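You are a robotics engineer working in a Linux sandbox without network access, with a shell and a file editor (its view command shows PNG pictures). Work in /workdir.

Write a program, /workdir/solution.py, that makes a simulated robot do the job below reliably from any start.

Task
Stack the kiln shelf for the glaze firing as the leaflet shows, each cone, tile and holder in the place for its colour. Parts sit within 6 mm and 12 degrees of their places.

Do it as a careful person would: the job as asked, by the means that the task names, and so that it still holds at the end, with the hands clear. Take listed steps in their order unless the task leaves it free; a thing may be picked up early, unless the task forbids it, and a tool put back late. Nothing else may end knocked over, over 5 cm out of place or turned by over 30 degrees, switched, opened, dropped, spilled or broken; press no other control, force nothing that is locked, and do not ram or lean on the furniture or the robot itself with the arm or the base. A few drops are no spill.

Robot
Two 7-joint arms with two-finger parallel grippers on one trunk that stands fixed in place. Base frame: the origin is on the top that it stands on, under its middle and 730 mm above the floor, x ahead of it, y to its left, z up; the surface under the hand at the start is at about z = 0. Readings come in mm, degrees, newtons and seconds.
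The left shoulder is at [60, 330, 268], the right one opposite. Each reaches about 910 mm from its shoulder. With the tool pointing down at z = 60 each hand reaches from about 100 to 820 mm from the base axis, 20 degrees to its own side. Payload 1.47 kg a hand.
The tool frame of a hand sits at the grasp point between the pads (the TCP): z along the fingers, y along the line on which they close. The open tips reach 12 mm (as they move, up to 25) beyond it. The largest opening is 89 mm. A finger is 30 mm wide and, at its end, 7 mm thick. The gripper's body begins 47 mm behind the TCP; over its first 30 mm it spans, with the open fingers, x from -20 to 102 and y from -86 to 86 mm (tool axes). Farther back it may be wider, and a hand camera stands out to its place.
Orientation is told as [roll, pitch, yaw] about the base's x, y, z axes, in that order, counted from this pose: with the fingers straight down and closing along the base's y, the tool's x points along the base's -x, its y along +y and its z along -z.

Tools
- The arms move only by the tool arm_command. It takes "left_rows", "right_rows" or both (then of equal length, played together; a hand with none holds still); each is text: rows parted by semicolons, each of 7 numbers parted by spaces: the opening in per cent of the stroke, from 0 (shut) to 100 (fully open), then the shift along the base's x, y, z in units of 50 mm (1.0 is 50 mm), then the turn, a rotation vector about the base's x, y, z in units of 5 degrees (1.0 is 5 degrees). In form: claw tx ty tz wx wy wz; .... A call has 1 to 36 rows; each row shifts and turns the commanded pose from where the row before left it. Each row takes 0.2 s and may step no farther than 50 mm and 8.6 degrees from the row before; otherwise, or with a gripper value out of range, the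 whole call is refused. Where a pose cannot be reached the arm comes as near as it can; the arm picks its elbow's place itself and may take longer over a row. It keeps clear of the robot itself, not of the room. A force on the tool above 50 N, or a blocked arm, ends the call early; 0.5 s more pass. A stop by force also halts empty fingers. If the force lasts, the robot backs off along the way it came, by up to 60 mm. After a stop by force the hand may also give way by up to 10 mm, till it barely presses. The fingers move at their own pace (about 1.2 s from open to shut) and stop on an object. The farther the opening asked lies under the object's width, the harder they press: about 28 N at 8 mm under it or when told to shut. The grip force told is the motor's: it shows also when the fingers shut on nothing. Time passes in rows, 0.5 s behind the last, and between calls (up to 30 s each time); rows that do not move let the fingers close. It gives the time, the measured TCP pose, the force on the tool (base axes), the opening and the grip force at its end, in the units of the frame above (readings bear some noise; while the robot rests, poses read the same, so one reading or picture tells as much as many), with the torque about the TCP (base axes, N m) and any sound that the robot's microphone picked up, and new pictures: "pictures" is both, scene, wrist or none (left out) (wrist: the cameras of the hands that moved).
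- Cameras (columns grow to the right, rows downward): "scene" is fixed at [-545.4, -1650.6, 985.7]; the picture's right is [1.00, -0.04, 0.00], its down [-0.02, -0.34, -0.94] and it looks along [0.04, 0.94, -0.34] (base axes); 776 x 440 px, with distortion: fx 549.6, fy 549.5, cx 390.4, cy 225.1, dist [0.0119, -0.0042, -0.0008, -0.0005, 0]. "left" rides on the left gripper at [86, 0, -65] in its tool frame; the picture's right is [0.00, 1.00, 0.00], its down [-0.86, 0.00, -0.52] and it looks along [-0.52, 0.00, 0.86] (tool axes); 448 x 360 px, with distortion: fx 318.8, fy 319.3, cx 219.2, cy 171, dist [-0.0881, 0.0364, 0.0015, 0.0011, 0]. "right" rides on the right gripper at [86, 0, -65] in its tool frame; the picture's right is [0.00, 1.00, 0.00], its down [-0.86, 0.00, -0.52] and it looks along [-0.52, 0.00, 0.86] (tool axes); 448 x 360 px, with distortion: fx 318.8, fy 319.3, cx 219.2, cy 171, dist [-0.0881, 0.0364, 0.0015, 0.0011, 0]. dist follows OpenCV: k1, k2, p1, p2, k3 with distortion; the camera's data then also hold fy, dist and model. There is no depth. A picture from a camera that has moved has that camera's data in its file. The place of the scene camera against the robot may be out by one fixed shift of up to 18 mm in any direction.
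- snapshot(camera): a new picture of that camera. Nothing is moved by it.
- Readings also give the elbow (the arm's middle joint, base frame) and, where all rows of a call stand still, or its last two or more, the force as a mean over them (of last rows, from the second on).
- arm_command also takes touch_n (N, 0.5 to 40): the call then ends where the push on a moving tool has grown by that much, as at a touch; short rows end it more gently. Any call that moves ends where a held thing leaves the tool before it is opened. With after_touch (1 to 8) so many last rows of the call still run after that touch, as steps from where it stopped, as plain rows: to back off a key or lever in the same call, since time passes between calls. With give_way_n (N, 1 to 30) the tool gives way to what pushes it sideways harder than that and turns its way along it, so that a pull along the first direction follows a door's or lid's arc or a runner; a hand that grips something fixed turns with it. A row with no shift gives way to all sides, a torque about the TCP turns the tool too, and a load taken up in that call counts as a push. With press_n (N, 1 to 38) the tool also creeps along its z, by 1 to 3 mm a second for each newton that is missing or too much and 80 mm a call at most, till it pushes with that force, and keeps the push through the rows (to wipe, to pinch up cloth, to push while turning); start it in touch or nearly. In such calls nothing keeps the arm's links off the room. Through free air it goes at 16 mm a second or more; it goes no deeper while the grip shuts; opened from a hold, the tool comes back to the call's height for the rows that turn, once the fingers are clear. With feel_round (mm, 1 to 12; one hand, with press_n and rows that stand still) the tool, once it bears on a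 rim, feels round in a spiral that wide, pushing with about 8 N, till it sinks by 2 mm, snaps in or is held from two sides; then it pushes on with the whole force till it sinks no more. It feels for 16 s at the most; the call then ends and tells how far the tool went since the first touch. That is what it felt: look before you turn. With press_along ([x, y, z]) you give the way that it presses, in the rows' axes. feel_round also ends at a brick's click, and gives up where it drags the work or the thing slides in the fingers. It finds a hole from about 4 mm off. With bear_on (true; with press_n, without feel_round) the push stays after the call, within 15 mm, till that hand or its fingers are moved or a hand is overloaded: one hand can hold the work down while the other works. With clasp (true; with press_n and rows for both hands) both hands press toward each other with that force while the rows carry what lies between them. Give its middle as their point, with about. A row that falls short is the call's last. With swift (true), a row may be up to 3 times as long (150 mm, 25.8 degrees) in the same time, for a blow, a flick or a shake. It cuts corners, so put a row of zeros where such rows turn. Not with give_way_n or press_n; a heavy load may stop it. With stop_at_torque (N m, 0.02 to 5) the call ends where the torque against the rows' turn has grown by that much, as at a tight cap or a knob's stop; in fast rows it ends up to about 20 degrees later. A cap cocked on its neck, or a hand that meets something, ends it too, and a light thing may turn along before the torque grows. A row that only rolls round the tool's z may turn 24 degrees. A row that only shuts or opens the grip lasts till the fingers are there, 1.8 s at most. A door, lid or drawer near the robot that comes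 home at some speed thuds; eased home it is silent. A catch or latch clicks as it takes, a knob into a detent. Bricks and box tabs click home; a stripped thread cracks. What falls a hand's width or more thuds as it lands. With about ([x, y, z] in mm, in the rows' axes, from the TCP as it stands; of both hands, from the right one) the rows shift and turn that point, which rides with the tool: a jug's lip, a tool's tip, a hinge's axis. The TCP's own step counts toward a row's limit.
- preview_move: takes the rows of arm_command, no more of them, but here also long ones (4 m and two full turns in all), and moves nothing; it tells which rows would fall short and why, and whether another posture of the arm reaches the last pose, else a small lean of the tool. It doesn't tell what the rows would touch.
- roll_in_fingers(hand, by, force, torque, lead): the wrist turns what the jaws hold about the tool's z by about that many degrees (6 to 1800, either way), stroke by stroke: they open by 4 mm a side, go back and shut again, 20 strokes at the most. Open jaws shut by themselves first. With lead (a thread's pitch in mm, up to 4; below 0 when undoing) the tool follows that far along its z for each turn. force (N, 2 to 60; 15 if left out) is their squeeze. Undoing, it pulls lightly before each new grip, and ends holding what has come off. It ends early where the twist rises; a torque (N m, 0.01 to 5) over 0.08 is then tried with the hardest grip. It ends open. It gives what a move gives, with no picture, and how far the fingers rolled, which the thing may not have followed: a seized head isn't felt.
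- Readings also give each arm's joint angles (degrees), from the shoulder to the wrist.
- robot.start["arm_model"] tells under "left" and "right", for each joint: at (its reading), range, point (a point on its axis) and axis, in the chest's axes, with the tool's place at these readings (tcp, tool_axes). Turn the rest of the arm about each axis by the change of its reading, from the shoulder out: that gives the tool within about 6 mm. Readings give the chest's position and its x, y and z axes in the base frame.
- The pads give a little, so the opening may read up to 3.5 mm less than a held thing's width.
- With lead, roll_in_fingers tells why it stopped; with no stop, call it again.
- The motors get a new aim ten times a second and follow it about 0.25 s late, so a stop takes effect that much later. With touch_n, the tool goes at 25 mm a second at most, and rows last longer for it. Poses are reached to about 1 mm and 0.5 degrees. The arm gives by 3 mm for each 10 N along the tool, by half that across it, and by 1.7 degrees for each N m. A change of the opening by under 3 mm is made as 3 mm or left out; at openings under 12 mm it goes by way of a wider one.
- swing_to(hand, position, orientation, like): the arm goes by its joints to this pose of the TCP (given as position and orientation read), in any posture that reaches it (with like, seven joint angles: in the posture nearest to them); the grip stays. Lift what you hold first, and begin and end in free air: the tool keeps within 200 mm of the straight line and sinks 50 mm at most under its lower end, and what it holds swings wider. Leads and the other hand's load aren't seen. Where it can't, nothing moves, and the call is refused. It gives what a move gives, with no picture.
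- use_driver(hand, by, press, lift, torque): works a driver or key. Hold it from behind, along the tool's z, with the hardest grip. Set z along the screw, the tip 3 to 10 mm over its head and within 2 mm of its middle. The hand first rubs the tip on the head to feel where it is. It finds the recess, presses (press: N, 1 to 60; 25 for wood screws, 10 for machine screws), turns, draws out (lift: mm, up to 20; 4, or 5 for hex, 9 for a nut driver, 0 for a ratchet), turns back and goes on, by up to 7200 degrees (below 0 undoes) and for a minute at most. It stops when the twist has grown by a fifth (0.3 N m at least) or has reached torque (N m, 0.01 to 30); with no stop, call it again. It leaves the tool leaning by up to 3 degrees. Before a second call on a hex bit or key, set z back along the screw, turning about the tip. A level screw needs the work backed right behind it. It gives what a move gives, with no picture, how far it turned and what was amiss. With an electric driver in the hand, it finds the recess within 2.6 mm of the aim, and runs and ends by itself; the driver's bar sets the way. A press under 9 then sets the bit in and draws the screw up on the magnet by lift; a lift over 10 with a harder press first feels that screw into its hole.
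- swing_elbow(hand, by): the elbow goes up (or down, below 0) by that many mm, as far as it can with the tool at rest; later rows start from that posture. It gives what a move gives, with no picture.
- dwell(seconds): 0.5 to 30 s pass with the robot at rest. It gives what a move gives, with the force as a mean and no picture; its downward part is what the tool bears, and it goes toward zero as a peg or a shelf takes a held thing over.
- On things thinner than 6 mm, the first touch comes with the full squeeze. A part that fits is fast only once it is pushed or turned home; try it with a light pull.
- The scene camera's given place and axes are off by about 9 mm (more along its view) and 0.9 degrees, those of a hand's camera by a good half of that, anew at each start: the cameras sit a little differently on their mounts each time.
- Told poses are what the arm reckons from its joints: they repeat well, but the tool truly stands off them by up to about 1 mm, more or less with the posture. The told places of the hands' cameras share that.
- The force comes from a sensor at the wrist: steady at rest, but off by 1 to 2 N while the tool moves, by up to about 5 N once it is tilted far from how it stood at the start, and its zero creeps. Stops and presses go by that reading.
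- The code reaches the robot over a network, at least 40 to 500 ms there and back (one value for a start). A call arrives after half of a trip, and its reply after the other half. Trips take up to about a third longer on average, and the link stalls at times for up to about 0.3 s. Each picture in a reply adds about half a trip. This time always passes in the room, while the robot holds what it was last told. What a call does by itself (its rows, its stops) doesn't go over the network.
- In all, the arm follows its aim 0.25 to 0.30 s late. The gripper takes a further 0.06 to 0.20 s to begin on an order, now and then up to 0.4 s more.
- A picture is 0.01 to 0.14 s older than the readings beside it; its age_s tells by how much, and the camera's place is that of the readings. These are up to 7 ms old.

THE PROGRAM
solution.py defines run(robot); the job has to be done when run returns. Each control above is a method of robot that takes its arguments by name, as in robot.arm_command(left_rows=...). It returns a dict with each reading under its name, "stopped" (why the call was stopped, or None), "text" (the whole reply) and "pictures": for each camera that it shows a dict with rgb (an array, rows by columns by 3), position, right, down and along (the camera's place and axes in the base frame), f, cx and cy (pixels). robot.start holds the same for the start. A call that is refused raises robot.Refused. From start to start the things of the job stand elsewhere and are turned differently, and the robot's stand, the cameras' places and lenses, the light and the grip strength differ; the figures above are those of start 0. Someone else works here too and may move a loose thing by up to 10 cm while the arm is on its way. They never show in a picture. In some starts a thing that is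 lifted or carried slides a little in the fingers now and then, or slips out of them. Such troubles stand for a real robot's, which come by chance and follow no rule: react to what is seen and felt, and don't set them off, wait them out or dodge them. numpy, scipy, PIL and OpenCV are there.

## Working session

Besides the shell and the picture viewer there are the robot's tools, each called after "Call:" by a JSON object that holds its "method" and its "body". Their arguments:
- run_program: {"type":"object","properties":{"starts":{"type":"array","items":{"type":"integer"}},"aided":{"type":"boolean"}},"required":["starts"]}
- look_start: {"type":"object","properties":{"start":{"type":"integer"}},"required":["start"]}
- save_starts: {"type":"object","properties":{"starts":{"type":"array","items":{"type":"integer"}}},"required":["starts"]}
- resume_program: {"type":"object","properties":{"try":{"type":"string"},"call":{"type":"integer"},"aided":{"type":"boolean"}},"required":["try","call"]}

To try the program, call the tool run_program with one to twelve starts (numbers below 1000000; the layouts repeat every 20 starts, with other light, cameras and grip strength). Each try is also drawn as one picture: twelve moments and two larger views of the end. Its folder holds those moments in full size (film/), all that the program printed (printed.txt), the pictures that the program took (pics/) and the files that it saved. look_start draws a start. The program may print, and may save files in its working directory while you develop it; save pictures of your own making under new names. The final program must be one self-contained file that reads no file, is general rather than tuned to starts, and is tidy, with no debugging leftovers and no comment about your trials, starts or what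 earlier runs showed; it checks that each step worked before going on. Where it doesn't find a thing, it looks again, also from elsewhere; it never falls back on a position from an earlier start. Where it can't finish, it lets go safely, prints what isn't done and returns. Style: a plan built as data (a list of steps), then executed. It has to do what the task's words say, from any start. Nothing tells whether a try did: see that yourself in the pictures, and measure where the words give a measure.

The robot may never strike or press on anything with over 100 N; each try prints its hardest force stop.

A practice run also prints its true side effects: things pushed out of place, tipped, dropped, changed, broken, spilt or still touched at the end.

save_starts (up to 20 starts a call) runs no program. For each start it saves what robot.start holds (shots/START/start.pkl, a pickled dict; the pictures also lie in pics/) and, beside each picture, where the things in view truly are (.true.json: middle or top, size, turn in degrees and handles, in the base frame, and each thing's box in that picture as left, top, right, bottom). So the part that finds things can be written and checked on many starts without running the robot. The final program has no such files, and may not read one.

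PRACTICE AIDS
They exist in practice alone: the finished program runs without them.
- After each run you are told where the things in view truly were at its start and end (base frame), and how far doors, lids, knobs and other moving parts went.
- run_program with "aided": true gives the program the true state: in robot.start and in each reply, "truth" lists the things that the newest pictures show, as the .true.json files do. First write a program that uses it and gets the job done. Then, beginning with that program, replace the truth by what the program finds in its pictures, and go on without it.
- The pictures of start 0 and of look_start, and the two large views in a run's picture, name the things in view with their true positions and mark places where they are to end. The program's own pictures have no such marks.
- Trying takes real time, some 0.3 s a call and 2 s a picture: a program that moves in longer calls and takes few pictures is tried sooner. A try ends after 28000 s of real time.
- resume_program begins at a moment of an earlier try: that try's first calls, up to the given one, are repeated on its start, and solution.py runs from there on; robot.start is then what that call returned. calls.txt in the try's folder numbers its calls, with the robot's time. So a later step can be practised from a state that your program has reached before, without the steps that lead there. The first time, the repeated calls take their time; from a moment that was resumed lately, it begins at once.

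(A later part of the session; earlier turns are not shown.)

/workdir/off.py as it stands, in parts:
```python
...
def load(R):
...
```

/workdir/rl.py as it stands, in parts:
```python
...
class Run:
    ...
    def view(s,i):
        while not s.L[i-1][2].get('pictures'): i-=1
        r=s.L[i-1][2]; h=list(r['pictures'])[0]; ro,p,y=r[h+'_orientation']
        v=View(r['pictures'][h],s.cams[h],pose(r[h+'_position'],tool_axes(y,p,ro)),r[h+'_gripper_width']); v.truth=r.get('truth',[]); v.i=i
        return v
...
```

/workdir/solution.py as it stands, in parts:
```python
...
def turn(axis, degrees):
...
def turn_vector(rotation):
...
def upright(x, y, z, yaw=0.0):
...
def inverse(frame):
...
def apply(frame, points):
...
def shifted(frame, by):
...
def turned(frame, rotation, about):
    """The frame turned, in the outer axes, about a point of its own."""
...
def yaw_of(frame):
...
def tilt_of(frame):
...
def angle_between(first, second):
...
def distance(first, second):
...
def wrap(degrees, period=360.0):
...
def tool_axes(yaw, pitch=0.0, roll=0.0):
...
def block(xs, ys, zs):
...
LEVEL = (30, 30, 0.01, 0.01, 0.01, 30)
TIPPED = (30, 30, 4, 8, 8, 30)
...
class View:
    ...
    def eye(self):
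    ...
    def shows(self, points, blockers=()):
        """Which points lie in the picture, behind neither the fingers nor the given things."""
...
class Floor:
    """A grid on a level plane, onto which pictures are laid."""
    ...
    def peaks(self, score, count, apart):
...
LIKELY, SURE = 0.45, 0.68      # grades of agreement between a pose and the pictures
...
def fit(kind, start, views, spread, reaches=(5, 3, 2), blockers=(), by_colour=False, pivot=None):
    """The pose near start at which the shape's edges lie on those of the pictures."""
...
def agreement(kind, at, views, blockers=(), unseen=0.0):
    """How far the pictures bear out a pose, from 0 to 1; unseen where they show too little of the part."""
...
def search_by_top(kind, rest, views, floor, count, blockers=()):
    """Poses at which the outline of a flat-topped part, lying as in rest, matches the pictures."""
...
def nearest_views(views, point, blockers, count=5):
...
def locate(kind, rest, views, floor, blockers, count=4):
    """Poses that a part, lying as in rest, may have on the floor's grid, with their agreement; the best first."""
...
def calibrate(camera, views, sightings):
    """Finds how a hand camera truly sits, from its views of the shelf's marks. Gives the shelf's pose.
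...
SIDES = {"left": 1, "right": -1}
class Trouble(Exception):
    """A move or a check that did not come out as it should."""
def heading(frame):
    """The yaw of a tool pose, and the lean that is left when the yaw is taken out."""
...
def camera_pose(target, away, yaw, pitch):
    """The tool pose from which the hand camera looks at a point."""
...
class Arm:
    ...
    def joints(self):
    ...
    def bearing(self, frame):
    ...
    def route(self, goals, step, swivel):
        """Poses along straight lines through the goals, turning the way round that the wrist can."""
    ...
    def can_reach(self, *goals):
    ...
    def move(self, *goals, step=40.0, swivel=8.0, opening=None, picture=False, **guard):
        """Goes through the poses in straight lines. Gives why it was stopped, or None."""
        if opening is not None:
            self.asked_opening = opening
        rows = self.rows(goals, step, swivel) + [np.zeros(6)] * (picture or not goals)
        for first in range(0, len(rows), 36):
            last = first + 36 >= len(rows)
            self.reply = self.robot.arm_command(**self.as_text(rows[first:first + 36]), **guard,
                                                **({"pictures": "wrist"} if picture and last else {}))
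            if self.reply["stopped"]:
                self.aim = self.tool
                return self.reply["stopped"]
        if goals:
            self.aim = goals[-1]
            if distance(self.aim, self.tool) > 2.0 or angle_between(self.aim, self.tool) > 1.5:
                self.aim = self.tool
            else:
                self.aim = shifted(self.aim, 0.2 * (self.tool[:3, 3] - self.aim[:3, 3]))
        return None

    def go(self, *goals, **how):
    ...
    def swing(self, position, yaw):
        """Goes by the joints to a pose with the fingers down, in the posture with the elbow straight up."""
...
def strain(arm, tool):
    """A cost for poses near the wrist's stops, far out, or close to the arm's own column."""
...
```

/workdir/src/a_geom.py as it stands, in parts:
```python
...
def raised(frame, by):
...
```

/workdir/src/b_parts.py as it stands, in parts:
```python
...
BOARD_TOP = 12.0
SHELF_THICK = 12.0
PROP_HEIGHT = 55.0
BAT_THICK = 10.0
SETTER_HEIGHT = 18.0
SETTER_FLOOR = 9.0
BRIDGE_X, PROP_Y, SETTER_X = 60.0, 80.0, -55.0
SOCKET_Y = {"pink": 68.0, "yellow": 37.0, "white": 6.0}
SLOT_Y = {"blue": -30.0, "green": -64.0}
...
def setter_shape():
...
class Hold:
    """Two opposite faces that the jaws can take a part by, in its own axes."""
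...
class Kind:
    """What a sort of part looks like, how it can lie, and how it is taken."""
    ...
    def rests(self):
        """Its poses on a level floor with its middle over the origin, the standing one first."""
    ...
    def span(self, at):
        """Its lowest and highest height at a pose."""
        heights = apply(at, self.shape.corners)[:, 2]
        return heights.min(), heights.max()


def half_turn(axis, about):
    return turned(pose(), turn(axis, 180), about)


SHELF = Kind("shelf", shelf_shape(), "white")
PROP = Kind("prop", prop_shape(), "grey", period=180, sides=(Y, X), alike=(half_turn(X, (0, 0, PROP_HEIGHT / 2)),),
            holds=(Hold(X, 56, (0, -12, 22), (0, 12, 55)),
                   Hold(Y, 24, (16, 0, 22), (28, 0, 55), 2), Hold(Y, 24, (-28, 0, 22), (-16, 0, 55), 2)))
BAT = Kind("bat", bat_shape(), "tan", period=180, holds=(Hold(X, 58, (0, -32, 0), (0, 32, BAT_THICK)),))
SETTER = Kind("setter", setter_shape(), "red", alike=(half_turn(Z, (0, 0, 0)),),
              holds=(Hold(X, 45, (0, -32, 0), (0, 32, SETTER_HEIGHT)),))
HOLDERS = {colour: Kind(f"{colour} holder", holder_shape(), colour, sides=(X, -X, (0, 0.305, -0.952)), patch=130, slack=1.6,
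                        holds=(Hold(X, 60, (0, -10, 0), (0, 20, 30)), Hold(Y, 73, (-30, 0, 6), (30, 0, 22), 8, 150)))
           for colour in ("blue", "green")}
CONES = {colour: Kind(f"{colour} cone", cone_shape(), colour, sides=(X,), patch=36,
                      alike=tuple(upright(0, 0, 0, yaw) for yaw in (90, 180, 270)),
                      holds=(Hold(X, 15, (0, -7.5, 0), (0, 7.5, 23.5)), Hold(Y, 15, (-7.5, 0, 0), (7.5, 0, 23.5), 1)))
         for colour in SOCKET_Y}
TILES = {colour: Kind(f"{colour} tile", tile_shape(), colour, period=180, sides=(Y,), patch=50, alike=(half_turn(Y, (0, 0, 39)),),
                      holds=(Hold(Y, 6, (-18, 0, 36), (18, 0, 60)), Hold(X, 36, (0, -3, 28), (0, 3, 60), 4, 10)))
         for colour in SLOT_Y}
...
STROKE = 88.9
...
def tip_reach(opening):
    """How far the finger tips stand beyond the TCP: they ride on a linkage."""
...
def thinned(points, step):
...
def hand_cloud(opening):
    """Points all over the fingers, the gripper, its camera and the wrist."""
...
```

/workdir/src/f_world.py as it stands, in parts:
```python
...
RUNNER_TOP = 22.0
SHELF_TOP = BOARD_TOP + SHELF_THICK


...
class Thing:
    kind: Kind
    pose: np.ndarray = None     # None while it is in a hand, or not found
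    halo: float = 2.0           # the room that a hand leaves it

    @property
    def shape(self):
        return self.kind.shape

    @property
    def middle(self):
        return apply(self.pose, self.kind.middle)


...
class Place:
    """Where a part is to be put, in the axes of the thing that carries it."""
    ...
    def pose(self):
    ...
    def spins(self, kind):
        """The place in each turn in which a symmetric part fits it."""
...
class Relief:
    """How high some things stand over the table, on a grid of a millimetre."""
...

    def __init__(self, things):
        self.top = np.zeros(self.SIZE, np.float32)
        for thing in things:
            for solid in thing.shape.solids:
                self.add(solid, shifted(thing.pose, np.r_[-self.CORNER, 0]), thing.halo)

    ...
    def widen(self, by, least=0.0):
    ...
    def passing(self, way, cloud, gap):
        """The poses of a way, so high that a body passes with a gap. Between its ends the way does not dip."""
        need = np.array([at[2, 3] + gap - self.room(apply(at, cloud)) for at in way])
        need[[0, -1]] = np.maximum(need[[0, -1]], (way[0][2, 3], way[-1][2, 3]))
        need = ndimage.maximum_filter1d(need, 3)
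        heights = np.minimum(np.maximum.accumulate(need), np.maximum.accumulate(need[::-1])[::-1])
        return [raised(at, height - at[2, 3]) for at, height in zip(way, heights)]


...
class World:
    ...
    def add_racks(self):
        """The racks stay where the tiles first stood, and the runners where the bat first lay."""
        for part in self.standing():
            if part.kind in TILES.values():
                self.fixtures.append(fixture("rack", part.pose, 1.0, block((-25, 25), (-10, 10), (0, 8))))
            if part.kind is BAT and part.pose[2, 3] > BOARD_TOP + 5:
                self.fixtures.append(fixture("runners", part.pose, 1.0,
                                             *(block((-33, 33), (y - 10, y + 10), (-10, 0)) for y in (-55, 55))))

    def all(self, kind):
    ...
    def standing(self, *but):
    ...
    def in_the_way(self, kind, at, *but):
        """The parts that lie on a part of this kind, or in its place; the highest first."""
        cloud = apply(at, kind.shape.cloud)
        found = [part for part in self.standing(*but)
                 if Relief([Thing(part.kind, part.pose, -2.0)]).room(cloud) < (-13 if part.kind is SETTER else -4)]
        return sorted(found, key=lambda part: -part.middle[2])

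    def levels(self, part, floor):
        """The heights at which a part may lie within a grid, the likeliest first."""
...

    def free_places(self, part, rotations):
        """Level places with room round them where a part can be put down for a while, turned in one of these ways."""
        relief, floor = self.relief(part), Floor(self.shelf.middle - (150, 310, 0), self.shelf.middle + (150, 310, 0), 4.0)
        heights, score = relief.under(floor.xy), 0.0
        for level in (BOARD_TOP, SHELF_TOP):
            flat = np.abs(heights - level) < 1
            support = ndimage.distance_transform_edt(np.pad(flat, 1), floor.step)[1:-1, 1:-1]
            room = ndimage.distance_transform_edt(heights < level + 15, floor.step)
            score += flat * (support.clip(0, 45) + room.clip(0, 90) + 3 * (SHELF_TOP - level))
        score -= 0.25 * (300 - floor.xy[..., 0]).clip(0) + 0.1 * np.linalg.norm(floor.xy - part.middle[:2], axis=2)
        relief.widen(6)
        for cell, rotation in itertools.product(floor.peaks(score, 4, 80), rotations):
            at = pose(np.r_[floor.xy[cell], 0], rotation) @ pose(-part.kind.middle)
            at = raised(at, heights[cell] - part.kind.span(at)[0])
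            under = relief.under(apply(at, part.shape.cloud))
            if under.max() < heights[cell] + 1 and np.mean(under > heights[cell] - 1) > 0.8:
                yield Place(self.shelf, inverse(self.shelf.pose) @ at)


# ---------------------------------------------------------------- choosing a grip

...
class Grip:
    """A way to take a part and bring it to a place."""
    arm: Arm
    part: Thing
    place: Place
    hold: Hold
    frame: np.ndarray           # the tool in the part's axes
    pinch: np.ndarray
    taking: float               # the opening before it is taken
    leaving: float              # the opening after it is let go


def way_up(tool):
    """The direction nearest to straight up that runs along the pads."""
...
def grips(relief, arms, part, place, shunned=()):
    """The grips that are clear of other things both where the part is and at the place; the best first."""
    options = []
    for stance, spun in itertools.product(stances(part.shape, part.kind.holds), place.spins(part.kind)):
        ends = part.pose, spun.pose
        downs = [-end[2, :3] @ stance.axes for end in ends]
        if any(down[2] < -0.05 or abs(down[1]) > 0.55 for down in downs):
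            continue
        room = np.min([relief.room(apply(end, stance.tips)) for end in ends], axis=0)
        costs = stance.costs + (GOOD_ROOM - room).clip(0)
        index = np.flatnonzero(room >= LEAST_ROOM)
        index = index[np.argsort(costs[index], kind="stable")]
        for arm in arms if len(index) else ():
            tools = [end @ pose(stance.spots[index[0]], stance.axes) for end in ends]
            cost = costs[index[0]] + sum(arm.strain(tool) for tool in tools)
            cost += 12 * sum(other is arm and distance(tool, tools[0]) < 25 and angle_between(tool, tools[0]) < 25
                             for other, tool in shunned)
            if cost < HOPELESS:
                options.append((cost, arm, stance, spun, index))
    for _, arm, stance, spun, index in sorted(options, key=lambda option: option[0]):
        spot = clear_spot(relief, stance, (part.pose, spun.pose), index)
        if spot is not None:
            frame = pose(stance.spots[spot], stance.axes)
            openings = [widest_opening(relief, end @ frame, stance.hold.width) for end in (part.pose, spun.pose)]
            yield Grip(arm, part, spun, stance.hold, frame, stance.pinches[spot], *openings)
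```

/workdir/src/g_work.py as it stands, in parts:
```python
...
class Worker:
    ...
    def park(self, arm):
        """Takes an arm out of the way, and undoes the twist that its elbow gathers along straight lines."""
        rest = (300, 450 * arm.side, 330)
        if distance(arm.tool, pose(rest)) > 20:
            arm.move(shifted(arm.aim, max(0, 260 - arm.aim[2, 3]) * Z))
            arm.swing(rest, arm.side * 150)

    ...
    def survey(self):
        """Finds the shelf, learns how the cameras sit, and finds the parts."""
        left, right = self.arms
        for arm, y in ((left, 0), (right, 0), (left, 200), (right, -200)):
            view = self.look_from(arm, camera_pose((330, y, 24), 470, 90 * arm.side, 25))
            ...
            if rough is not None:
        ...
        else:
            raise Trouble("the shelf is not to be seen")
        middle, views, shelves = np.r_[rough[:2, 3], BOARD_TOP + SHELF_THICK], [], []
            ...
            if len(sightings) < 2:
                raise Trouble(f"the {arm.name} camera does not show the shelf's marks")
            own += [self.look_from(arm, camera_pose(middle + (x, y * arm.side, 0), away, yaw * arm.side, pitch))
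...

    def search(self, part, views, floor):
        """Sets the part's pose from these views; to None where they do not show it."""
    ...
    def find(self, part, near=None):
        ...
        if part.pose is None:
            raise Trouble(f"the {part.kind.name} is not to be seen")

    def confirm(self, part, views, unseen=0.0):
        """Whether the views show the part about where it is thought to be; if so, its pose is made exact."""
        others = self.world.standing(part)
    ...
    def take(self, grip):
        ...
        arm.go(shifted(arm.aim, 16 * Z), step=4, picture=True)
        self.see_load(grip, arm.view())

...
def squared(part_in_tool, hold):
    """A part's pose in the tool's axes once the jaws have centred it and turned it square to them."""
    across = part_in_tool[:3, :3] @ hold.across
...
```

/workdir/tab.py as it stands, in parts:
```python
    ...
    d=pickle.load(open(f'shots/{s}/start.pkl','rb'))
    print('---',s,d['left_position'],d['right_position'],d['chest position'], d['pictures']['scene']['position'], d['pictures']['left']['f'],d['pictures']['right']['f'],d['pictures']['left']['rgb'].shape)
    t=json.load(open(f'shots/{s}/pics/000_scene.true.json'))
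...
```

```bash
cd /workdir && rm src/g_work.py src/h_plan.py && sed -i 's/\[a-h\]_/[a-i]_/' mk.sh rl.py off.py 2>/dev/null; python - <<'E'
p='src/b_parts.py'; s=open(p).read()
s=s.replace('''SETTER = Kind("setter", setter_shape(), "red", alike=(half_turn(Z, (0, 0, 0)),),
              holds=(Hold(X, 45, (0, -32, 0), (0, 32, SETTER_HEIGHT)),))''','''SETTER = Kind("setter", setter_shape(), "red", holds=(Hold(X, 45, (0, -32, 0), (0, 32, SETTER_HEIGHT)),))''')
s=s.replace('''SETTER_FLOOR = 9.0
''','''SOCKET_DEPTH = 9.0
''')
s=s.replace('''        return heights.min(), heights.max()
''','''        return heights.min(), heights.max()

    def levelled(self, at):
        """The pose turned so that the part lies flat on the side that is most nearly down."""
        up = max((*self.sides, *np.eye(3), *-np.eye(3)), key=lambda side: at[2, :3] @ side)
        return turned(at, Rotation.align_vectors([Z], [at[:3, :3] @ up])[0].as_matrix(), self.middle)
''')
open(p,'w').write(s)
p='src/f_world.py'; s=open(p).read()
s=s.replace('''SHELF_TOP = BOARD_TOP + SHELF_THICK
''','')
s=s.replace('''    halo: float = 2.0           # the room that a hand leaves it
''','''    halo: float = 2.0           # the room that a hand leaves it
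    last: np.ndarray = None     # where it was when it went missing
''')
s=s.replace("block((-25, 25), (-10, 10), (0, 8))","block((-25, 25), (-10, 10), (0, SOCKET_DEPTH))")
s=s.replace("< (-13 if part.kind is SETTER else -4)]","< -4 - SOCKET_DEPTH * (part.kind is SETTER)]")
a=s.index('    def free_places'); b=s.index('# ---------------------------------------------------------------- choosing a grip')
s=s[:a]+'''    def free_places(self, part, rotations):
        """Places on the board, with room round them, where a part can be put for a while in one of these turns."""
        relief, floor = self.relief(part), Floor(self.shelf.middle - (170, 330, 0), self.shelf.middle + (170, 330, 0), 4.0)
        heights = relief.under(floor.xy)
        support = ndimage.distance_transform_edt(np.abs(heights - BOARD_TOP) < 1, floor.step)
        room = ndimage.distance_transform_edt(heights < BOARD_TOP + 15, floor.step)
        score = (support > 20) * (200 + support.clip(0, 45) + room.clip(0, 90) - 0.25 * (300 - floor.xy[..., 0]).clip(0)
                                  - 0.1 * np.linalg.norm(floor.xy - part.middle[:2], axis=2))
        relief.widen(6)
        for rotation, cell in itertools.product(rotations, floor.peaks(score, 4, 80)):
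            at = pose(np.r_[floor.xy[cell], 0], rotation) @ pose(-part.kind.middle)
            at = raised(at, BOARD_TOP - part.kind.span(at)[0])
            under = relief.under(apply(at, part.shape.cloud))
            if under.max() < BOARD_TOP + 1 and np.mean(under > BOARD_TOP - 1) > 0.8:
                yield Place(self.shelf, inverse(self.shelf.pose) @ at)


'''+s[b:]
s=s.replace('''    leaving: float              # the opening after it is let go
''','''    leaving: float              # the opening after it is let go
    cost: float
''')
s=s.replace("    for _, arm, stance, spun, index in sorted(options","    for cost, arm, stance, spun, index in sorted(options")
s=s.replace("stance.pinches[spot], *openings)","stance.pinches[spot], *openings, cost)")
s=s.replace('''        need = np.array([at[2, 3] + gap - self.room(apply(at, cloud)) for at in way])
        need[[0, -1]] = np.maximum(need[[0, -1]], (way[0][2, 3], way[-1][2, 3]))
        need = ndimage.maximum_filter1d(need, 3)
''','''        need = ndimage.maximum_filter1d([at[2, 3] + max(0.0, gap - self.room(apply(at, cloud))) for at in way], 3)
''')
open(p,'w').write(s)
E
cat > src/g_look.py <<'E'


# ---------------------------------------------------------------- getting about and looking

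LOOSE = (20, 20, 20, 2, 2, 20)
NUDGED = (1.5, 1.5, 0.01, 0.01, 0.01, 2)
SHELF_LOOKS = ((20, 15, 280), (90, 5, 270), (160, 20, 270), (225, 0, 270))      # yaw to the hand's side, pitch, distance
SIDE_LOOKS = ((0, 240, 180, 15, 370), (0, 240, 90, 25, 370), (30, 250, 50, 5, 350))     # x and y from the shelf first


class Lookout:
    """Moves the empty hands, and keeps track of what stands where by their cameras."""

    def __init__(self, robot):
        self.arms = [Arm(robot, name) for name in SIDES]
        self.world = None
        self.rounds = itertools.count()

    def way(self, arm, goal):
        """Poses for an empty hand, over all that is known and over any part that is not found yet."""
        relief, cloud = self.world.relief() if self.world else Relief(()), hand_cloud(STROKE)
        goal = raised(goal, max(0.0, 8 - relief.room(apply(goal, cloud))))
        return relief.widen(25, 85).passing([arm.aim] + arm.route([goal], 36, 8), cloud[::3], 20) + [goal]

    def park(self, arm):
        """Takes an arm out of the way, and undoes the twist that its elbow gathers along straight lines."""
        rest = pose((300, 450 * arm.side, 330), tool_axes(150 * arm.side))
        if distance(arm.tool, rest) > 20:
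            arm.move(*self.way(arm, rest))
            if arm.tool[2, 3] > 240 and (distance(arm.tool, rest) > 20 or abs(arm.joints[2]) + abs(arm.joints[4]) > 25):
                arm.swing(rest)

    def park_all(self, but=None):
        for arm in sorted(self.arms, key=lambda arm: arm.tool[2, 3]):
            if arm is not but:
                self.park(arm)

    def look_from(self, arm, tool):
        self.park_all(but=arm)
        arm.move(*self.way(arm, tool), opening=STROKE, picture=True)
        return arm.view()

    def views_of(self, point, away, count, pitch=8):
        """Views of a point from several sides, by whichever hand gets there; from new sides each time."""
        views, turn_by = [], wrap(17 * next(self.rounds), 60)
        for arm in sorted(self.arms, key=lambda arm: abs(np.linalg.norm((point - arm.shoulder)[:2]) - 360)):
            if len(views) < count:
                self.park_all()
            for winding in np.array((135, 50, 225, 305, 180, 95)) + turn_by:
                tool = camera_pose(point, away, arm.bearing(pose(point)) + arm.side * winding, pitch)
                if len(views) < count and arm.strain(tool) < HOPELESS and arm.can_reach(tool):
                    views.append(self.look_from(arm, tool))
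        return views

    def glances(self, arm, point):
        """Two views of a point by a hand that is near it."""
        winding = np.clip(arm.winding(arm.aim), 60, 300)
        return [self.look_from(arm, camera_pose(point, 240, arm.bearing(pose(point)) + arm.side * each, 8))
                for each in (winding, winding + np.copysign(90, 170 - winding))]

    def shelf_in(self, view, floor):
        fits = [fit(SHELF, at, [view], LOOSE, (6, 4, 2, 2)) for at in search_by_top(SHELF, pose(BOARD_TOP * Z), [view], floor, 2)]
        return max((at for at in fits if agreement(SHELF, at, [view]) > SURE),
                   key=lambda at: agreement(SHELF, at, [view]), default=None)

    def survey(self):
        """Finds the shelf, learns how the cameras sit, and finds the parts."""
        left, right = self.arms
        for arm, y in ((left, 0), (right, 0), (left, 200), (right, -200)):
            view = self.look_from(arm, camera_pose((330, y, 24), 470, 90 * arm.side, 25))
            rough = self.shelf_in(view, Floor((100, -450), (650, 450), 3.0))
            if rough is not None:
                break
        else:
            raise Trouble("the shelf is not to be seen")
        middle, views, shelves = np.r_[rough[:2, 3], BOARD_TOP + SHELF_THICK], [], []
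        for arm in self.arms:
            own = [self.look_from(arm, camera_pose(middle, away, yaw * arm.side, pitch)) for yaw, pitch, away in SHELF_LOOKS]
            sightings = [(view, self.shelf_in(view, Floor(middle - 140, middle + 140, 2.5))) for view in own]
            sightings = [(view, at) for view, at in sightings if at is not None]
            if len(sightings) < 2:
                raise Trouble(f"the {arm.name} camera does not show the shelf's marks")
            own += [self.look_from(arm, camera_pose(middle + (x, y * arm.side, 0), away, yaw * arm.side, pitch))
                    for x, y, yaw, pitch, away in SIDE_LOOKS]
            shelves.append(calibrate(arm.camera, own, sightings))
            views += own
        x, y = np.mean([shelf[:2, 3] for shelf in shelves], axis=0)
        self.world = World(upright(x, y, BOARD_TOP, np.mean([yaw_of(shelf) for shelf in shelves])),
                           [arm.shoulder for arm in self.arms])
        for part in self.world.parts:
            spread = TIPPED if part.kind in HOLDERS.values() else LEVEL
            part.pose = self.world.search(part, views, Floor(middle - (260, 420, 0), middle + (260, 420, 0), 2.5),
                                          part.kind.rests[:1], spread)
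        self.world.add_racks()

    def find(self, part):
        """Looks for a part round where it last was, and then all over the table. Gives the views."""
        part.last, part.pose, views = part.last if part.pose is None else part.pose, None, []
        if part.last is not None:
            near = apply(part.last, part.kind.middle) * (1, 1, 0.7)
            views = self.views_of(near, 290, 4)
            part.pose = self.world.search(part, views, Floor(near - 150, near + 150, 1.5), part.kind.rests, TIPPED)
        if part.pose is None:
            middle = self.world.shelf.middle
            views += [view for y in (260, 0, -260) for view in self.views_of(middle + y * Y, 380, 3)]
            part.pose = self.world.search(part, views, Floor(middle - (300, 480, 0), middle + (300, 480, 0), 2.0),
                                          part.kind.rests, TIPPED)
        if part.pose is None:
            raise Trouble(f"the {part.kind.name} is not to be seen")
        return views

    def confirm(self, part, views, spread=LEVEL, least=LIKELY, unseen=0.0):
        """Whether the views show the part about where it is thought to be; if so, its pose is made exact."""
        others = self.world.standing(part)
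        at = fit(part.kind, part.pose, views, spread, (6, 4, 2, 2), others)
        score = agreement(part.kind, at, views, others, None)
        if score is not None and score >= least:
            part.pose = at
        return (unseen if score is None else score) >= least

    def review(self, views, *but):
        """Checks the parts that these views show, and looks again for those that are not as thought."""
        for part in self.world.standing(*but):
            if not self.confirm(part, views, NUDGED, 0.3, unseen=1.0):
                self.find(part)
E
python - <<'E'
p='/workdir/src/f_world.py'; s=open(p).read()
a=s.index('    def free_places')
s=s[:a]+'''    def search(self, part, views, floor, rests, spread):
        """The pose in which the views show a part within a grid; None if they do not show it."""
        kind, others, relief = part.kind, self.standing(part), self.relief(part)

        def possible(at):
            return (-30 < relief.room(apply(at, kind.shape.cloud)) < 6
                    and all(np.linalg.norm(apply(at, kind.middle) - other.middle) > 12 for other in others))

        results = []
        for level, rest in itertools.product(self.levels(part, floor), rests):
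            results += [(score, at) for score, at in locate(kind, raised(rest, level), views, floor, spread, others) if possible(at)]
            if any(score > SURE for score, _ in results):
                break
        score, at = max(results, key=lambda result: result[0], default=(0, None))
        if score < LIKELY:
            return None
        views = nearest_views(views, apply(at, kind.middle), others)
        return self.settled(part, self.likeliest(part, at, views, spread), views)

    def likeliest(self, part, at, views, spread):
        """Of the poses that look alike, that which the views show best and which is nearest to the last known."""
        kind, others = part.kind, self.standing(part)
        last = pose(at[:3, 3], self.shelf.pose[:3, :3]) if part.last is None else part.last
        poses = [at] + [fit(kind, at @ move, views, spread, (3, 2), others) for move in kind.alike if tilt_of(at @ move) < 135]
        return max(poses, key=lambda at: agreement(kind, at, views, others) - angle_between(at, last) / 1000
                   - np.linalg.norm((at - last)[:2, 3]) / 1500)

    def settled(self, part, at, views):
        """A pose that is nearly flat on what lies under it is made so, if the views agree."""
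        kind, others, flat = part.kind, self.standing(part), part.kind.levelled(at)
        floors = np.unique(self.relief(part).under(apply(flat, kind.shape.cloud)))
        gaps = np.r_[floors, floors[floors > BOARD_TOP + 1] - SOCKET_DEPTH if tilt_of(flat) < 1 else ()] - kind.span(flat)[0]
        gap = gaps[np.abs(gaps).argmin()]
        flat = fit(kind, raised(flat, gap), views, LEVEL, (4, 3, 2), others)
        near = abs(gap) < 4 and angle_between(at, flat) < 9
        return flat if near and agreement(kind, flat, views, others) > agreement(kind, at, views, others) - 0.12 else at

'''+s[a:]
open(p,'w').write(s)
E
cat > src/h_work.py <<'E'


# ---------------------------------------------------------------- taking, carrying and putting down

CARRY_GAP = 20.0                # how high a part is carried over what lies under its way
SQUEEZE = 8.0                   # how far under a part's width the jaws are asked to shut
# Where a part is tried round the middle of its socket, the nearest first.
PROBES = sorted(1.3 * np.array(list(itertools.product(range(-2, 3), range(-2, 3), [0]))), key=np.linalg.norm)[:13]


def vantage(tool, kind):
    """A pose over a grip from which the camera has the whole part in sight."""
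    return shifted(tool, (50 + kind.radius) * way_up(tool) + 0.3 * kind.radius * tool[:3, 0] * (1, 1, 0))


def squared(part_in_tool, grip):
    """A part's pose in the tool's axes once the jaws have centred it and turned it square to them."""
    across = part_in_tool[:3, :3] @ grip.hold.across
    square = Rotation.align_vectors([np.sign(across[1]) * Y], [across])[0].as_matrix()
    at = turned(part_in_tool, square, grip.pinch)
    return shifted(at, -apply(at, grip.pinch)[1] * Y)


class Worker(Lookout):
    """Brings parts to places."""

    def __init__(self, robot):
        super().__init__(robot)
        self.shunned = []       # arms and tool poses with which a try went wrong
        self.put_aside = []

    # ---- choosing what to do

    def reaches(self, grip):
        start, end, kind = grip.part.pose @ grip.frame, grip.place.pose @ grip.frame, grip.part.kind
        return grip.arm.can_reach(vantage(start, kind), start, raised(start, 40), raised(end, 60), end, raised(end, 90))

    def first_in_reach(self, options, tries):
        return next((grip for grip in itertools.islice(options, tries) if self.reaches(grip)), None)

    def stops(self, part):
        """Free places for a part, standing or at least no farther from that than it is."""
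        lying = [rest for rest in part.kind.rests[1:] if tilt_of(rest) < tilt_of(part.pose) - 45]
        lying += [part.kind.levelled(part.pose)] * int(tilt_of(part.pose) > 45)
        return self.world.free_places(part, [turn(Z, yaw) @ at[:3, :3] for at in [pose()] + lying for yaw in range(0, 360, 45)])

    def grip_direct(self, part, place):
        return self.first_in_reach(grips(self.world.relief(part), self.arms, part, place, self.shunned), 20)

    def grip_by_stop(self, part, place):
        """A grip that brings a part to a free place from which another can bring it on."""
        relief, routes = self.world.relief(part), []
        for stop in self.stops(part):
            first = list(itertools.islice(grips(relief, self.arms, part, stop, self.shunned), 2))
            second = first and list(itertools.islice(grips(relief, self.arms, Thing(part.kind, stop.pose), place), 2))
            if second:
                routes.append((first[0].cost + second[0].cost, first, second))
        for _, first, second in sorted(routes, key=lambda route: route[0])[:25]:
            grip = self.first_in_reach(first, 2)
            if grip and self.first_in_reach(second, 2):
                return grip
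        return None

    def grip_aside(self, part):
        """A grip that brings a part, or first what lies on it, to a free place."""
        part = (self.world.in_the_way(part.kind, part.pose, part) or [part])[0]
        relief = self.world.relief(part)
        options = [grip for stop in self.stops(part)
                   for grip in itertools.islice(grips(relief, self.arms, part, stop, self.shunned), 2)]
        grip = self.first_in_reach(sorted(options, key=lambda grip: grip.cost + tilt_of(grip.place.pose) / 3), 25)
        self.put_aside.append(part)
        return grip

    def choices(self, parts, place):
        """Grips that bring one of these parts to a place or make way for that, in the order to be tried."""
        world, part = self.world, parts[0]
        hindering = world.in_the_way(part.kind, part.pose, part) + world.in_the_way(part.kind, place.pose, part)
        if hindering:
            yield self.grip_aside(hindering[0])
        yield from (self.grip_direct(each, place) for each in parts)
        yield from (self.grip_by_stop(each, place) for each in parts)
        apart = {other: min(np.linalg.norm(other.middle - point) for point in (part.middle, place.pose[:3, 3])) - other.kind.radius
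                 for other in world.standing()}
        near = [other for other in apart if apart[other] < 90]
        yield from map(self.grip_aside, sorted(near, key=lambda other: apart[other] + 60 * self.put_aside.count(other)))

    def advance(self, parts, place):
        """Makes one move toward having one of these parts at a place."""
        self.park_all()
        grip = next(filter(None, self.choices(parts, place)), None)
        if grip is None:
            raise Trouble(f"there is no way to bring the {parts[0].kind.name} to its place")
        arm, part = grip.arm, grip.part
        self.shunned.append((arm, part.pose @ grip.frame))
        self.reach_for(grip)
        way = self.low_way(arm, part, grip.hold, inverse(arm.aim) @ part.pose, grip.place)
        self.take(grip)
        self.carry(arm, way)
        self.put(arm, grip.place)
        self.shunned.pop()
        views = self.glances(arm, part.middle)
        if not self.confirm(part, views):
            self.find(part)
        self.review(views, part)

    # ---- taking

    def reach_for(self, grip):
        """Brings the open jaws round the part, and checks on the way that it still is where it was."""
        arm, part, planned = grip.arm, grip.part, grip.part.pose
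        view = self.look_from(arm, vantage(planned @ grip.frame, part.kind))
        if not self.confirm(part, [view]):
            self.lose(part, "is not where it was")
        if distance(part.pose, planned) > 5 or angle_between(part.pose, planned) > 6:
            raise Trouble(f"the {part.kind.name} has been shifted")
        low, high = part.kind.span(part.pose)
        thin, tool = high - low < 8, part.pose @ grip.frame
        arm.move(opening=grip.taking)
        arm.go(shifted(tool, (high - low + 12) * way_up(tool)))
        arm.move(raised(tool, 3 * thin), step=5, touch_n=3, picture=True)
        view, others = arm.view(), self.world.standing(part)
        at = fit(part.kind, part.pose, [view], (1.5, 1.5, 0.5, 0.3, 0.3, 2), (4, 2, 2), others)
        if distance(arm.tool, tool) > 3 + 3 * thin or agreement(part.kind, at, [view], others, 1.0) < 0.35 or distance(at, part.pose) > 4:
            self.lose(part, "is not between the fingers")
        if thin and arm.move(raised(tool, -4), step=1, touch_n=3):
            arm.go(raised(arm.aim, 0.5 - tool[2, 2] * (tip_reach(grip.hold.width) - tip_reach(grip.taking))))

    def lose(self, part, why):
        part.last, part.pose = part.pose, None
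        raise Trouble(f"the {part.kind.name} {why}")

    def take(self, grip):
        arm, part = grip.arm, grip.part
        arm.move(opening=max(0.0, grip.hold.width - SQUEEZE))
        if not arm.holds(grip.hold.width):
            arm.move(opening=grip.taking)
            self.lose(part, "is not in the jaws as it should be")
        arm.grip, arm.load_at, part.pose = grip, squared(inverse(arm.tool) @ part.pose, grip), None
        arm.go(raised(arm.aim, CARRY_GAP), step=5, picture=True)
        self.see_load(arm)

    def see_load(self, arm, height_known=False):
        """Checks that the part is still held, and finds how it sits in the fingers."""
        grip, view, kind = arm.grip, arm.view(), arm.grip.part.kind
        if not arm.holds(grip.hold.width):
            raise Trouble(f"the {kind.name} has left the fingers")
        down = -way_up(view.tool)
        axes = np.column_stack([np.cross(view.tool[:3, 1], down), view.tool[:3, 1], down])

        def fitted(slide, spread):
            at = shifted(arm.load, axes @ slide)
            at = fit(kind, at, [view], spread, (6, 4, 2, 2), pivot=pose(apply(at, grip.pinch), axes))
            return agreement(kind, at, [view]), at

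        score, at = fitted((0, 0, 0), (1.0, 0.5, 0.2, 0.2, 2, 0.2))
        slid_score, slid = max((fitted((aside, 0, sunk), (3, 0.5, 0.2 if height_known else 3, 0.2, 5, 0.2))
                                for aside in (0, -6, 6) for sunk in ((0,) if height_known else (0, 5, 10, 15))),
                               key=lambda result: result[0])
        arm.load_at = inverse(view.tool) @ (slid if slid_score > max(score + 0.15, LIKELY) else at)

    # ---- carrying

    def low_way(self, arm, part, hold, load_at, place):
        """Tool poses that take a load to over a place. The way stays low, and goes round things where that is not far."""
        start, end = arm.aim, place.pose @ inverse(load_at)
        cloud = thinned(np.vstack([apply(load_at, part.shape.cloud), hand_cloud(hold.width)]), 8)
        relief, direct, ways = self.world.relief(part).widen(12), distance(start, end), []
        bends = Floor(self.world.shelf.middle - (175, 300, 0), self.world.shelf.middle + (176, 301, 0), 50).xy.reshape(-1, 2)
        for bend in [end[:2, 3], *bends]:
            corners = np.array([start[:2, 3], bend, end[:2, 3]])
            along = np.r_[0, np.cumsum(np.linalg.norm(np.diff(corners, axis=0), axis=1) + 1e-3)]
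            if along[-1] < 1.4 * direct + 30:
                line = [start] + arm.route([end], 14 * (direct + 1e-3) / along[-1], 5)
                xs, ys = (np.interp(np.linspace(0, along[-1], len(line)), along, values) for values in corners.T)
                way = relief.passing([pose((x, y, 0), at[:3, :3]) for x, y, at in zip(xs, ys, line)], cloud, CARRY_GAP)
                height = np.mean([at[2, 3] for at in way]) - min(start[2, 3], end[2, 3])
                ways.append((along[-1] * height / 20 + 15 * max(arm.strain(at) for at in way[::4]), way))
        for _, way in sorted(ways, key=lambda each: each[0])[:8]:
            if arm.can_reach(*way[:-1:4], way[-1], end):
                return way + [raised(end, place.sunk + CARRY_GAP)]
        raise Trouble(f"the {arm.name} arm cannot carry the {part.kind.name} there")

    def carry(self, arm, way):
        """Follows a way, higher by as much as the load hangs lower than it was gripped."""
        kind = arm.grip.part.kind
        sag = max(0.0, kind.span(arm.tool @ inverse(arm.grip.frame))[0] - kind.span(arm.load)[0])
        arm.go(*(raised(at, sag) for at in way), step=16, swivel=6, picture=True)

    # ---- putting down

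    def line_up(self, arm, place, probe):
        """Brings the load to just over its place by what the camera shows. Gives whether it touched on the way."""
        for _ in range(4):
            self.see_load(arm)
            if place.sunk:
                others = self.world.standing(place.base) + [Thing(arm.grip.part.kind, arm.load, 1.0)]
                place.base.pose = fit(place.base.kind, place.base.pose, [arm.view()], (3, 3, 0.3, 0.01, 0.01, 3), (5, 3, 2, 2), others)
            if self.world.relief().room(apply(place.pose @ inverse(arm.load_at), hand_cloud(arm.grip.hold.width))) < -4:
                raise Trouble(f"the {arm.grip.part.kind.name} has slid too far in the fingers")
            aim = raised(place.pose @ pose(probe), place.sunk + 4)
            off = np.abs(arm.load - aim)[:3, 3]
            if np.all(off < ((0.45, 0.45, 2) if place.sunk else (1, 1, 2))) and angle_between(arm.load, aim) < 1.2:
                break
            if arm.move(aim @ inverse(arm.load_at), step=3, swivel=2, touch_n=3, picture=True):
                return True
        return False

    def put(self, arm, place):
        """Lowers the load till it touches, and lets go once it sits right. A socket is felt for round about."""
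        name = arm.grip.part.kind.name
        for tries, probe in enumerate(PROBES if place.sunk else np.zeros((3, 3))):
            if not (self.line_up(arm, place, probe)
                    or arm.move(raised(arm.aim, -place.sunk - 14), step=1.2, touch_n=2.5, picture=True)):
                raise Trouble(f"the {name} found nothing to stand on")
            short = arm.load[2, 3] - place.pose[2, 3]
            if place.sunk and short < 0.55 * place.sunk:
                return self.let_go(arm, place.pose)
            if short > place.sunk + 1.5 or not place.sunk:
                arm.load_at = inverse(arm.tool) @ raised(arm.load, place.sunk - short)
                self.see_load(arm, height_known=True)
            if not place.sunk and (tries == 2 or distance(arm.load, place.pose) < 1.5 and angle_between(arm.load, place.pose) < 2.5):
                return self.let_go(arm, pose(arm.load[:3, 3], place.pose[:3, :3]))
            arm.go(raised(arm.aim, 4), step=3, picture=True)
        raise Trouble(f"the {name} does not go into its socket")

    def let_go(self, arm, at):
        grip, arm.grip = arm.grip, None
        grip.part.pose = at
        arm.move(opening=grip.leaving)
        self.withdraw(arm)

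    def withdraw(self, arm):
        """Lifts an empty hand till it can open wide."""
        need = 12 - self.world.relief().widen(4, 60).room(apply(arm.aim, np.vstack([hand_cloud(STROKE), hand_cloud(20)])))
        if need > 0:
            arm.move(shifted(arm.aim, need * way_up(arm.aim)), step=12)

    # ---- when something went wrong

    def put_away(self, arm):
        """Gets rid of the load gently: at a free place if the hand reaches one, else straight down."""
        part, hold = arm.grip.part, arm.grip.hold
        turns = [turn(Z, yaw) @ at[:3, :3] for yaw in (0, 45, -45, 90, -90) for at in (arm.grip.place.pose, part.kind.levelled(arm.load))]
        relief = self.world.relief()
        free = (place for place in self.world.free_places(Thing(part.kind, arm.load), turns)
                if relief.room(apply(place.pose @ inverse(arm.load_at), hand_cloud(arm.grip.leaving))) > -1)
        for place in itertools.islice(free, 4):
            with contextlib.suppress(Trouble):
                if arm.grip and arm.holds(hold.width):
                    self.carry(arm, self.low_way(arm, part, hold, arm.load_at, place))
                    self.put(arm, place)
        if arm.grip and arm.holds(hold.width):
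            with contextlib.suppress(Trouble):
                arm.move(raised(arm.aim, -part.kind.span(arm.load)[0]), step=3, touch_n=2.5)

    def free_hands(self):
        """Leaves both hands empty and lifted. A part that was in one counts as missing."""
        for arm in self.arms:
            if arm.grip:
                part = arm.grip.part
                arm.move()
                if arm.holds(arm.grip.hold.width):
                    self.put_away(arm)
                part.last, part.pose = arm.load if arm.grip else part.pose, None
                if arm.grip:
                    opening, arm.grip = arm.grip.leaving, None
                    arm.move(opening=opening)
            self.withdraw(arm)

    def find_missing(self):
        for part in self.world.parts:
            if part.pose is None:
                self.review(self.find(part), part)
E
cat > src/i_plan.py <<'E'


# ---------------------------------------------------------------- the leaflet's steps


@dataclass(eq=False)
class Step:
    """Bring a part of this kind to a spot, given in the axes of the shelf or of the setter."""
    words: str
    kind: Kind
    base: Kind
    spot: tuple

    def place(self, world):
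        if self.base is SHELF:
            return Place(world.shelf, pose(self.spot))
        return Place(world.all(self.base)[0], pose(self.spot), SOCKET_DEPTH)

    def miss(self, world, part):
        """How far a part is from this step's place, as a share of what the task allows."""
        place = self.place(world)
        if part.kind is not self.kind or part.pose is None or place.base.pose is None:
            return np.inf
        angle = min(angle_between(part.pose, spun.pose) for spun in place.spins(self.kind))
        return max(distance(part.pose, place.pose) / 6, angle / 12, np.radians(angle) * self.kind.radius / 7)

    def done(self, world, within=0.8):
        return any(self.miss(world, part) < within for part in world.parts)


BAT_UNDERSIDE = SHELF_THICK + PROP_HEIGHT
SETTER_FLOOR = SETTER_HEIGHT - SOCKET_DEPTH
PLAN = [
    Step("stand the right prop on its mark", PROP, SHELF, (BRIDGE_X, -PROP_Y, SHELF_THICK)),
    Step("stand the left prop on its mark", PROP, SHELF, (BRIDGE_X, PROP_Y, SHELF_THICK)),
    Step("set the blue holder between the props", HOLDERS["blue"], SHELF, (BRIDGE_X, 0, SHELF_THICK)),
    Step("lay the bat on the props", BAT, SHELF, (BRIDGE_X, 0, BAT_UNDERSIDE)),
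    Step("set the green holder on the bat", HOLDERS["green"], SHELF, (BRIDGE_X, 0, BAT_UNDERSIDE + BAT_THICK)),
    Step("put the setter on its mark", SETTER, SHELF, (SETTER_X, 0, SHELF_THICK)),
    *(Step(f"stand the {colour} cone in its socket", CONES[colour], SETTER, (0, SOCKET_Y[colour], SETTER_FLOOR))
      for colour in ("yellow", "pink", "white")),
    *(Step(f"stand the {colour} tile in its slot", TILES[colour], SETTER, (0, SLOT_Y[colour], SETTER_FLOOR))
      for colour in ("blue", "green")),
]
MOST_TURNS, MOST_TROUBLES_IN_A_ROW = 60, 8


def open_steps(world):
    return [step for step in PLAN if world is None or not step.done(world)]


def carry_out(worker, step):
    """Works on a step till its part sits well within what is allowed, three moves at the most."""
    world = worker.world
    for _ in range(3):
        place = step.place(world)
        spare = [part for part in world.all(step.kind) if all(other.miss(world, part) > 1 for other in PLAN if other is not step)]
        worker.advance(sorted(spare, key=lambda part: distance(part.pose, place.pose)), place)
        if step.done(world, 0.55) or any(PLAN.index(other) < PLAN.index(step) for other in open_steps(world)):
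            return


def take_turn(worker):
    """Does what is due next. Gives whether a last look round has shown the whole job done."""
    if worker.world is None:
        worker.survey()
    worker.free_hands()
    worker.find_missing()
    steps = open_steps(worker.world)
    if steps:
        carry_out(worker, steps[0])
        return False
    worker.review(worker.views_of(worker.world.shelf.middle + 40 * Z, 300, 4, pitch=-10))
    return not open_steps(worker.world)


def run(robot):
    worker, troubles = Worker(robot), 0
    for _ in range(MOST_TURNS):
        try:
            if take_turn(worker):
                break
            troubles = 0
        except (Trouble, robot.Refused) as trouble:
            print(f"Trouble: {trouble}")
            troubles += 1
            if troubles == MOST_TROUBLES_IN_A_ROW:
                break
    with contextlib.suppress(Trouble, robot.Refused):
        if worker.world:
            worker.free_hands()
        worker.park_all()
    for step in open_steps(worker.world):
        print(f"Not done: {step.words}")
    if not open_steps(worker.world):
        print("The shelf is stacked.")
E
cat > dev_log.py <<'E'


# ================================================================ DEV ONLY
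import pickle, time, traceback
np.set_printoptions(suppress=True, precision=2, linewidth=200)
_L = []; _out = []; _p = print; _W = []; _E = []; _S = []; _N = {}
def print(*a): _out.append(f"[{len(_L)}] " + " ".join(str(x) for x in a))
class _Proxy:
    def __init__(s, r):
        s.r, s.start = r, r.start; s.Refused = r.Refused
        s.rng = np.random.default_rng(int(abs(sum(r.start['left_position'])) * 10 + r.start['pictures']['left']['rgb'].sum()) % 100000); s.drop = False
    def __getattr__(s, n):
        f = getattr(s.r, n)
        def g(**k):
            fake = False
            if n == 'arm_command' and s.drop:
                s.drop = False; fake = True
                key = [x for x in k if x.endswith('_rows')][0]; rows = k[key].split(';')
                cut = int(s.rng.integers(1, max(2, len(rows) - 2))); claw = float(rows[0].split()[0])
                rows = rows[:cut] + [f"{min(100, claw + 25)} " + r.split(' ', 1)[1] for r in rows[cut:cut + 4]] + [f"{min(100, claw + 25)} 0 0 0 0 0 0"] * 2
                k = {key: ';'.join(rows[-36:])}; print('INJECTED DROP at row', cut)
            rep = dict(f(**k))
            if fake: rep['stopped'] = 'stopped: the held thing left the tool (injected)'; _W[0].fake = True
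            _L.append((n, k, rep))
            if 'sound' in rep.get('text', '').lower() or 'thud' in rep.get('text', ''): print('SOUND', [l for l in rep['text'].split('\n') if 'sound' in l.lower() or 'thud' in l])
            return rep
        return g
def _kind_of(n):
    for w, k in (('prop', PROP), ('bat', BAT), ('setter', SETTER), ('shelf', SHELF)):
        if w in n: return k
    for D, k in ((HOLDERS, 'holder'), (CONES, 'cone'), (TILES, 'tile')):
        if k in n: return ([v for c, v in D.items() if c in n] + [None])[0]
def _err(kind, at):
    T = next((r['truth'] for n, k, r in _L[::-1] if r.get('pictures') and 'truth' in r), [])
    T = [t for t in T if _kind_of(t['name']) is kind]
    if not T or at is None: return ''
    m = apply(at, kind.middle); t = min(T, key=lambda t: np.linalg.norm(m - t['centre']))
    return f"err {(m - t['centre']).round(1)} {wrap(yaw_of(at) - t['yaw'] - 90, kind.period):.1f} tilt {tilt_of(at):.0f}/{t['tilt']}"
def _wrap(cls, name, after=None, before=None):
    f = getattr(cls, name)
    def g(self, *a, **k):
        if before: before(self, *a, **k)
        r = f(self, *a, **k)
        if after: after(self, r, *a, **k)
        return r
    setattr(cls, name, g)
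def _ag(world, part, at, views):
    if at is None: return None
    r = agreement(part.kind, at, views, world.standing(part), None)
    return r if r is None else round(r, 2)
def _vid(views): return [v.call for v in views]
_wrap(Arm, 'view', lambda a, v: setattr(v, 'call', len(_L)))
def _searched(world, at, part, views, floor, rests, spread):
    print('search', part.kind.name, None if at is None else (_ag(world, part, at, nearest_views(views, apply(at, part.kind.middle), ())), apply(at, part.kind.middle).round().tolist(), round(yaw_of(at)), round(tilt_of(at))), _err(part.kind, at) if len(rests) > 1 or part.last is not None else '')
    if at is not None: _E.append((len(_L), part.kind.name, at.copy()))
    _S.append(dict(call=len(_L), part=world.parts.index(part), poses=[p.pose for p in world.parts], last=part.last, views=_vid(views), floor=(floor.xy[0, 0], floor.xy[-1, -1], floor.step), rests=len(rests), spread=spread, at=at, shelf=world.shelf.pose, racks=[(f.kind.name, f.pose) for f in world.fixtures[5:]]))
_wrap(World, 'search', _searched)
def _confirmed(w, r, part, views, spread=LEVEL, *a, **k):
    s = _ag(w.world, part, part.pose, views)
    if spread is LEVEL or not r or (s is not None and s < 0.45): print('  confirm' if spread is LEVEL else '  review', part.kind.name, r, s, _err(part.kind, part.pose))
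    _E.append((len(_L), part.kind.name, part.pose.copy()))
_wrap(Lookout, 'confirm', _confirmed)
def _grip(w, g):
    a, b = g.part.pose @ g.frame, g.place.pose @ g.frame
    print('GRIP', g.part.kind.name, g.arm.name, 'w', g.hold.width, 'yaw', round(heading(a)[0]), round(heading(b)[0]), 'lean', *(round(np.copysign(180 - tilt_of(t), t[2, 0])) for t in (a, b)), 'to', g.place.pose[:3, 3].round(), 'open', g.taking, g.leaving, 'cost', round(g.cost, 1), 'cpu', round(time.process_time() - _t0))
_wrap(Worker, 'reach_for', before=_grip)
def _loaded(w, r, arm, *a, **k):
    g = arm.grip; d = arm.load_at @ g.frame; s = agreement(g.part.kind, arm.load, [arm.view()])
    print('  load', round(s, 2), 'w', arm.opening, d[:3, 3].round(1), turn_vector(d[:3, :3]).round(1)[1], _err(g.part.kind, arm.load))
    _E.append((len(_L), g.part.kind.name, arm.load))
_wrap(Worker, 'see_load', _loaded)
_wrap(Worker, 'let_go', before=lambda w, arm, at: print('  let go', (arm.load - at)[:3, 3].round(1)))
def _carry(w, arm, way):
    name = arm.grip.part.kind.name; _N[name] = _N.get(name, 0) + 1
    if _N[name] == 1 and arm.robot.rng.random() < _DROP and any(x in name for x in _WHICH): arm.robot.drop = True
_wrap(Worker, 'carry', before=_carry)
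_wrap(Worker, '__init__', lambda w, r, *a: _W.append(w))
_run = run
def run(robot):
    global _t0
    _t0 = time.process_time()
    try: _run(_Proxy(robot))
    except Exception: print(traceback.format_exc())
    print('cpu', round(time.process_time() - _t0), 'calls', len(_L), 'troubles', sum('Trouble:' in l for l in _out))
    open('dev.txt', 'w').write("\n".join(_out) + "\n")
    pickle.dump((dict(robot.start), _L), open('log.pkl', 'wb'))
    pickle.dump(({a.name: (a.camera.mount, a.camera.cast) for a in _W[0].arms}, _E), open('est.pkl', 'wb'))
    pickle.dump(_S, open('search.pkl', 'wb'))
    _p("\n".join(_out[-2:])[-120:])
E
cat > mk.sh <<'E'
#!/bin/bash
# mk.sh final | mk.sh [drop-chance [which,kinds]]
cd /workdir; cat src/[a-i]_*.py > solution.py
if [ "$1" != final ]; then cat dev_log.py >> solution.py; echo "_DROP = ${1:-0}; _WHICH = '${2:-}'.split(',')" >> solution.py; fi
python -c "exec(open('solution.py').read())"
E
./mk.sh; cat off.py | head -30
```

```text
import glob,pickle,time,sys
import numpy as np
np.set_printoptions(suppress=True,precision=2,linewidth=200)
for f in sorted(glob.glob('/workdir/src/[a-e]_*.py')): exec(open(f).read())
from PIL import Image
if 'colour_match' not in globals():
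    def colour_match(t,l,c): return np.ones_like(l)
def kind_of(n):
    if 'prop' in n: return PROP
    if 'bat' in n: return BAT
    if 'setter' in n: return SETTER
    if 'shelf' in n: return SHELF
    for D,k in ((HOLDERS,'holder'),(CONES,'cone'),(TILES,'tile')):
        if k in n: return [v for c,v in D.items() if c in n][0]
def true_pose(t):
    k=kind_of(t['name']); return upright(t['centre'][0],t['centre'][1],t['centre'][2],t['yaw']+90)@pose(-k.middle)
def load(R):
    log=pickle.load(open(R+'/log.pkl','rb')); cams={h:Camera() for h in SIDES}
    V={(e['hand'],e['tag']):View(e['pic'],cams[e['hand']],e['tool'],e['w']) for e in log}
    T={(t['name'],tuple(t['centre'])):t for e in log for t in e['truth'] if kind_of(t['name'])}
    return V,cams,list(T.values())
def draw(view,items,k=2):
    im=cv2.resize(view.rgb.astype('u1'),None,fx=k,fy=k,interpolation=cv2.INTER_CUBIC)
    for kind,at in items:
        t=trace(view,kind,at,2)
        if t is None: continue
        for p,f,o in zip(t.pixels,t.found,t.offsets):
            cv2.circle(im,tuple(int(round(v)) for v in (p+.5)*k-.5),1,(0,255,0) if f and abs(o)<1 else (255,0,0),-1)
    return im
def loadc(R):
```

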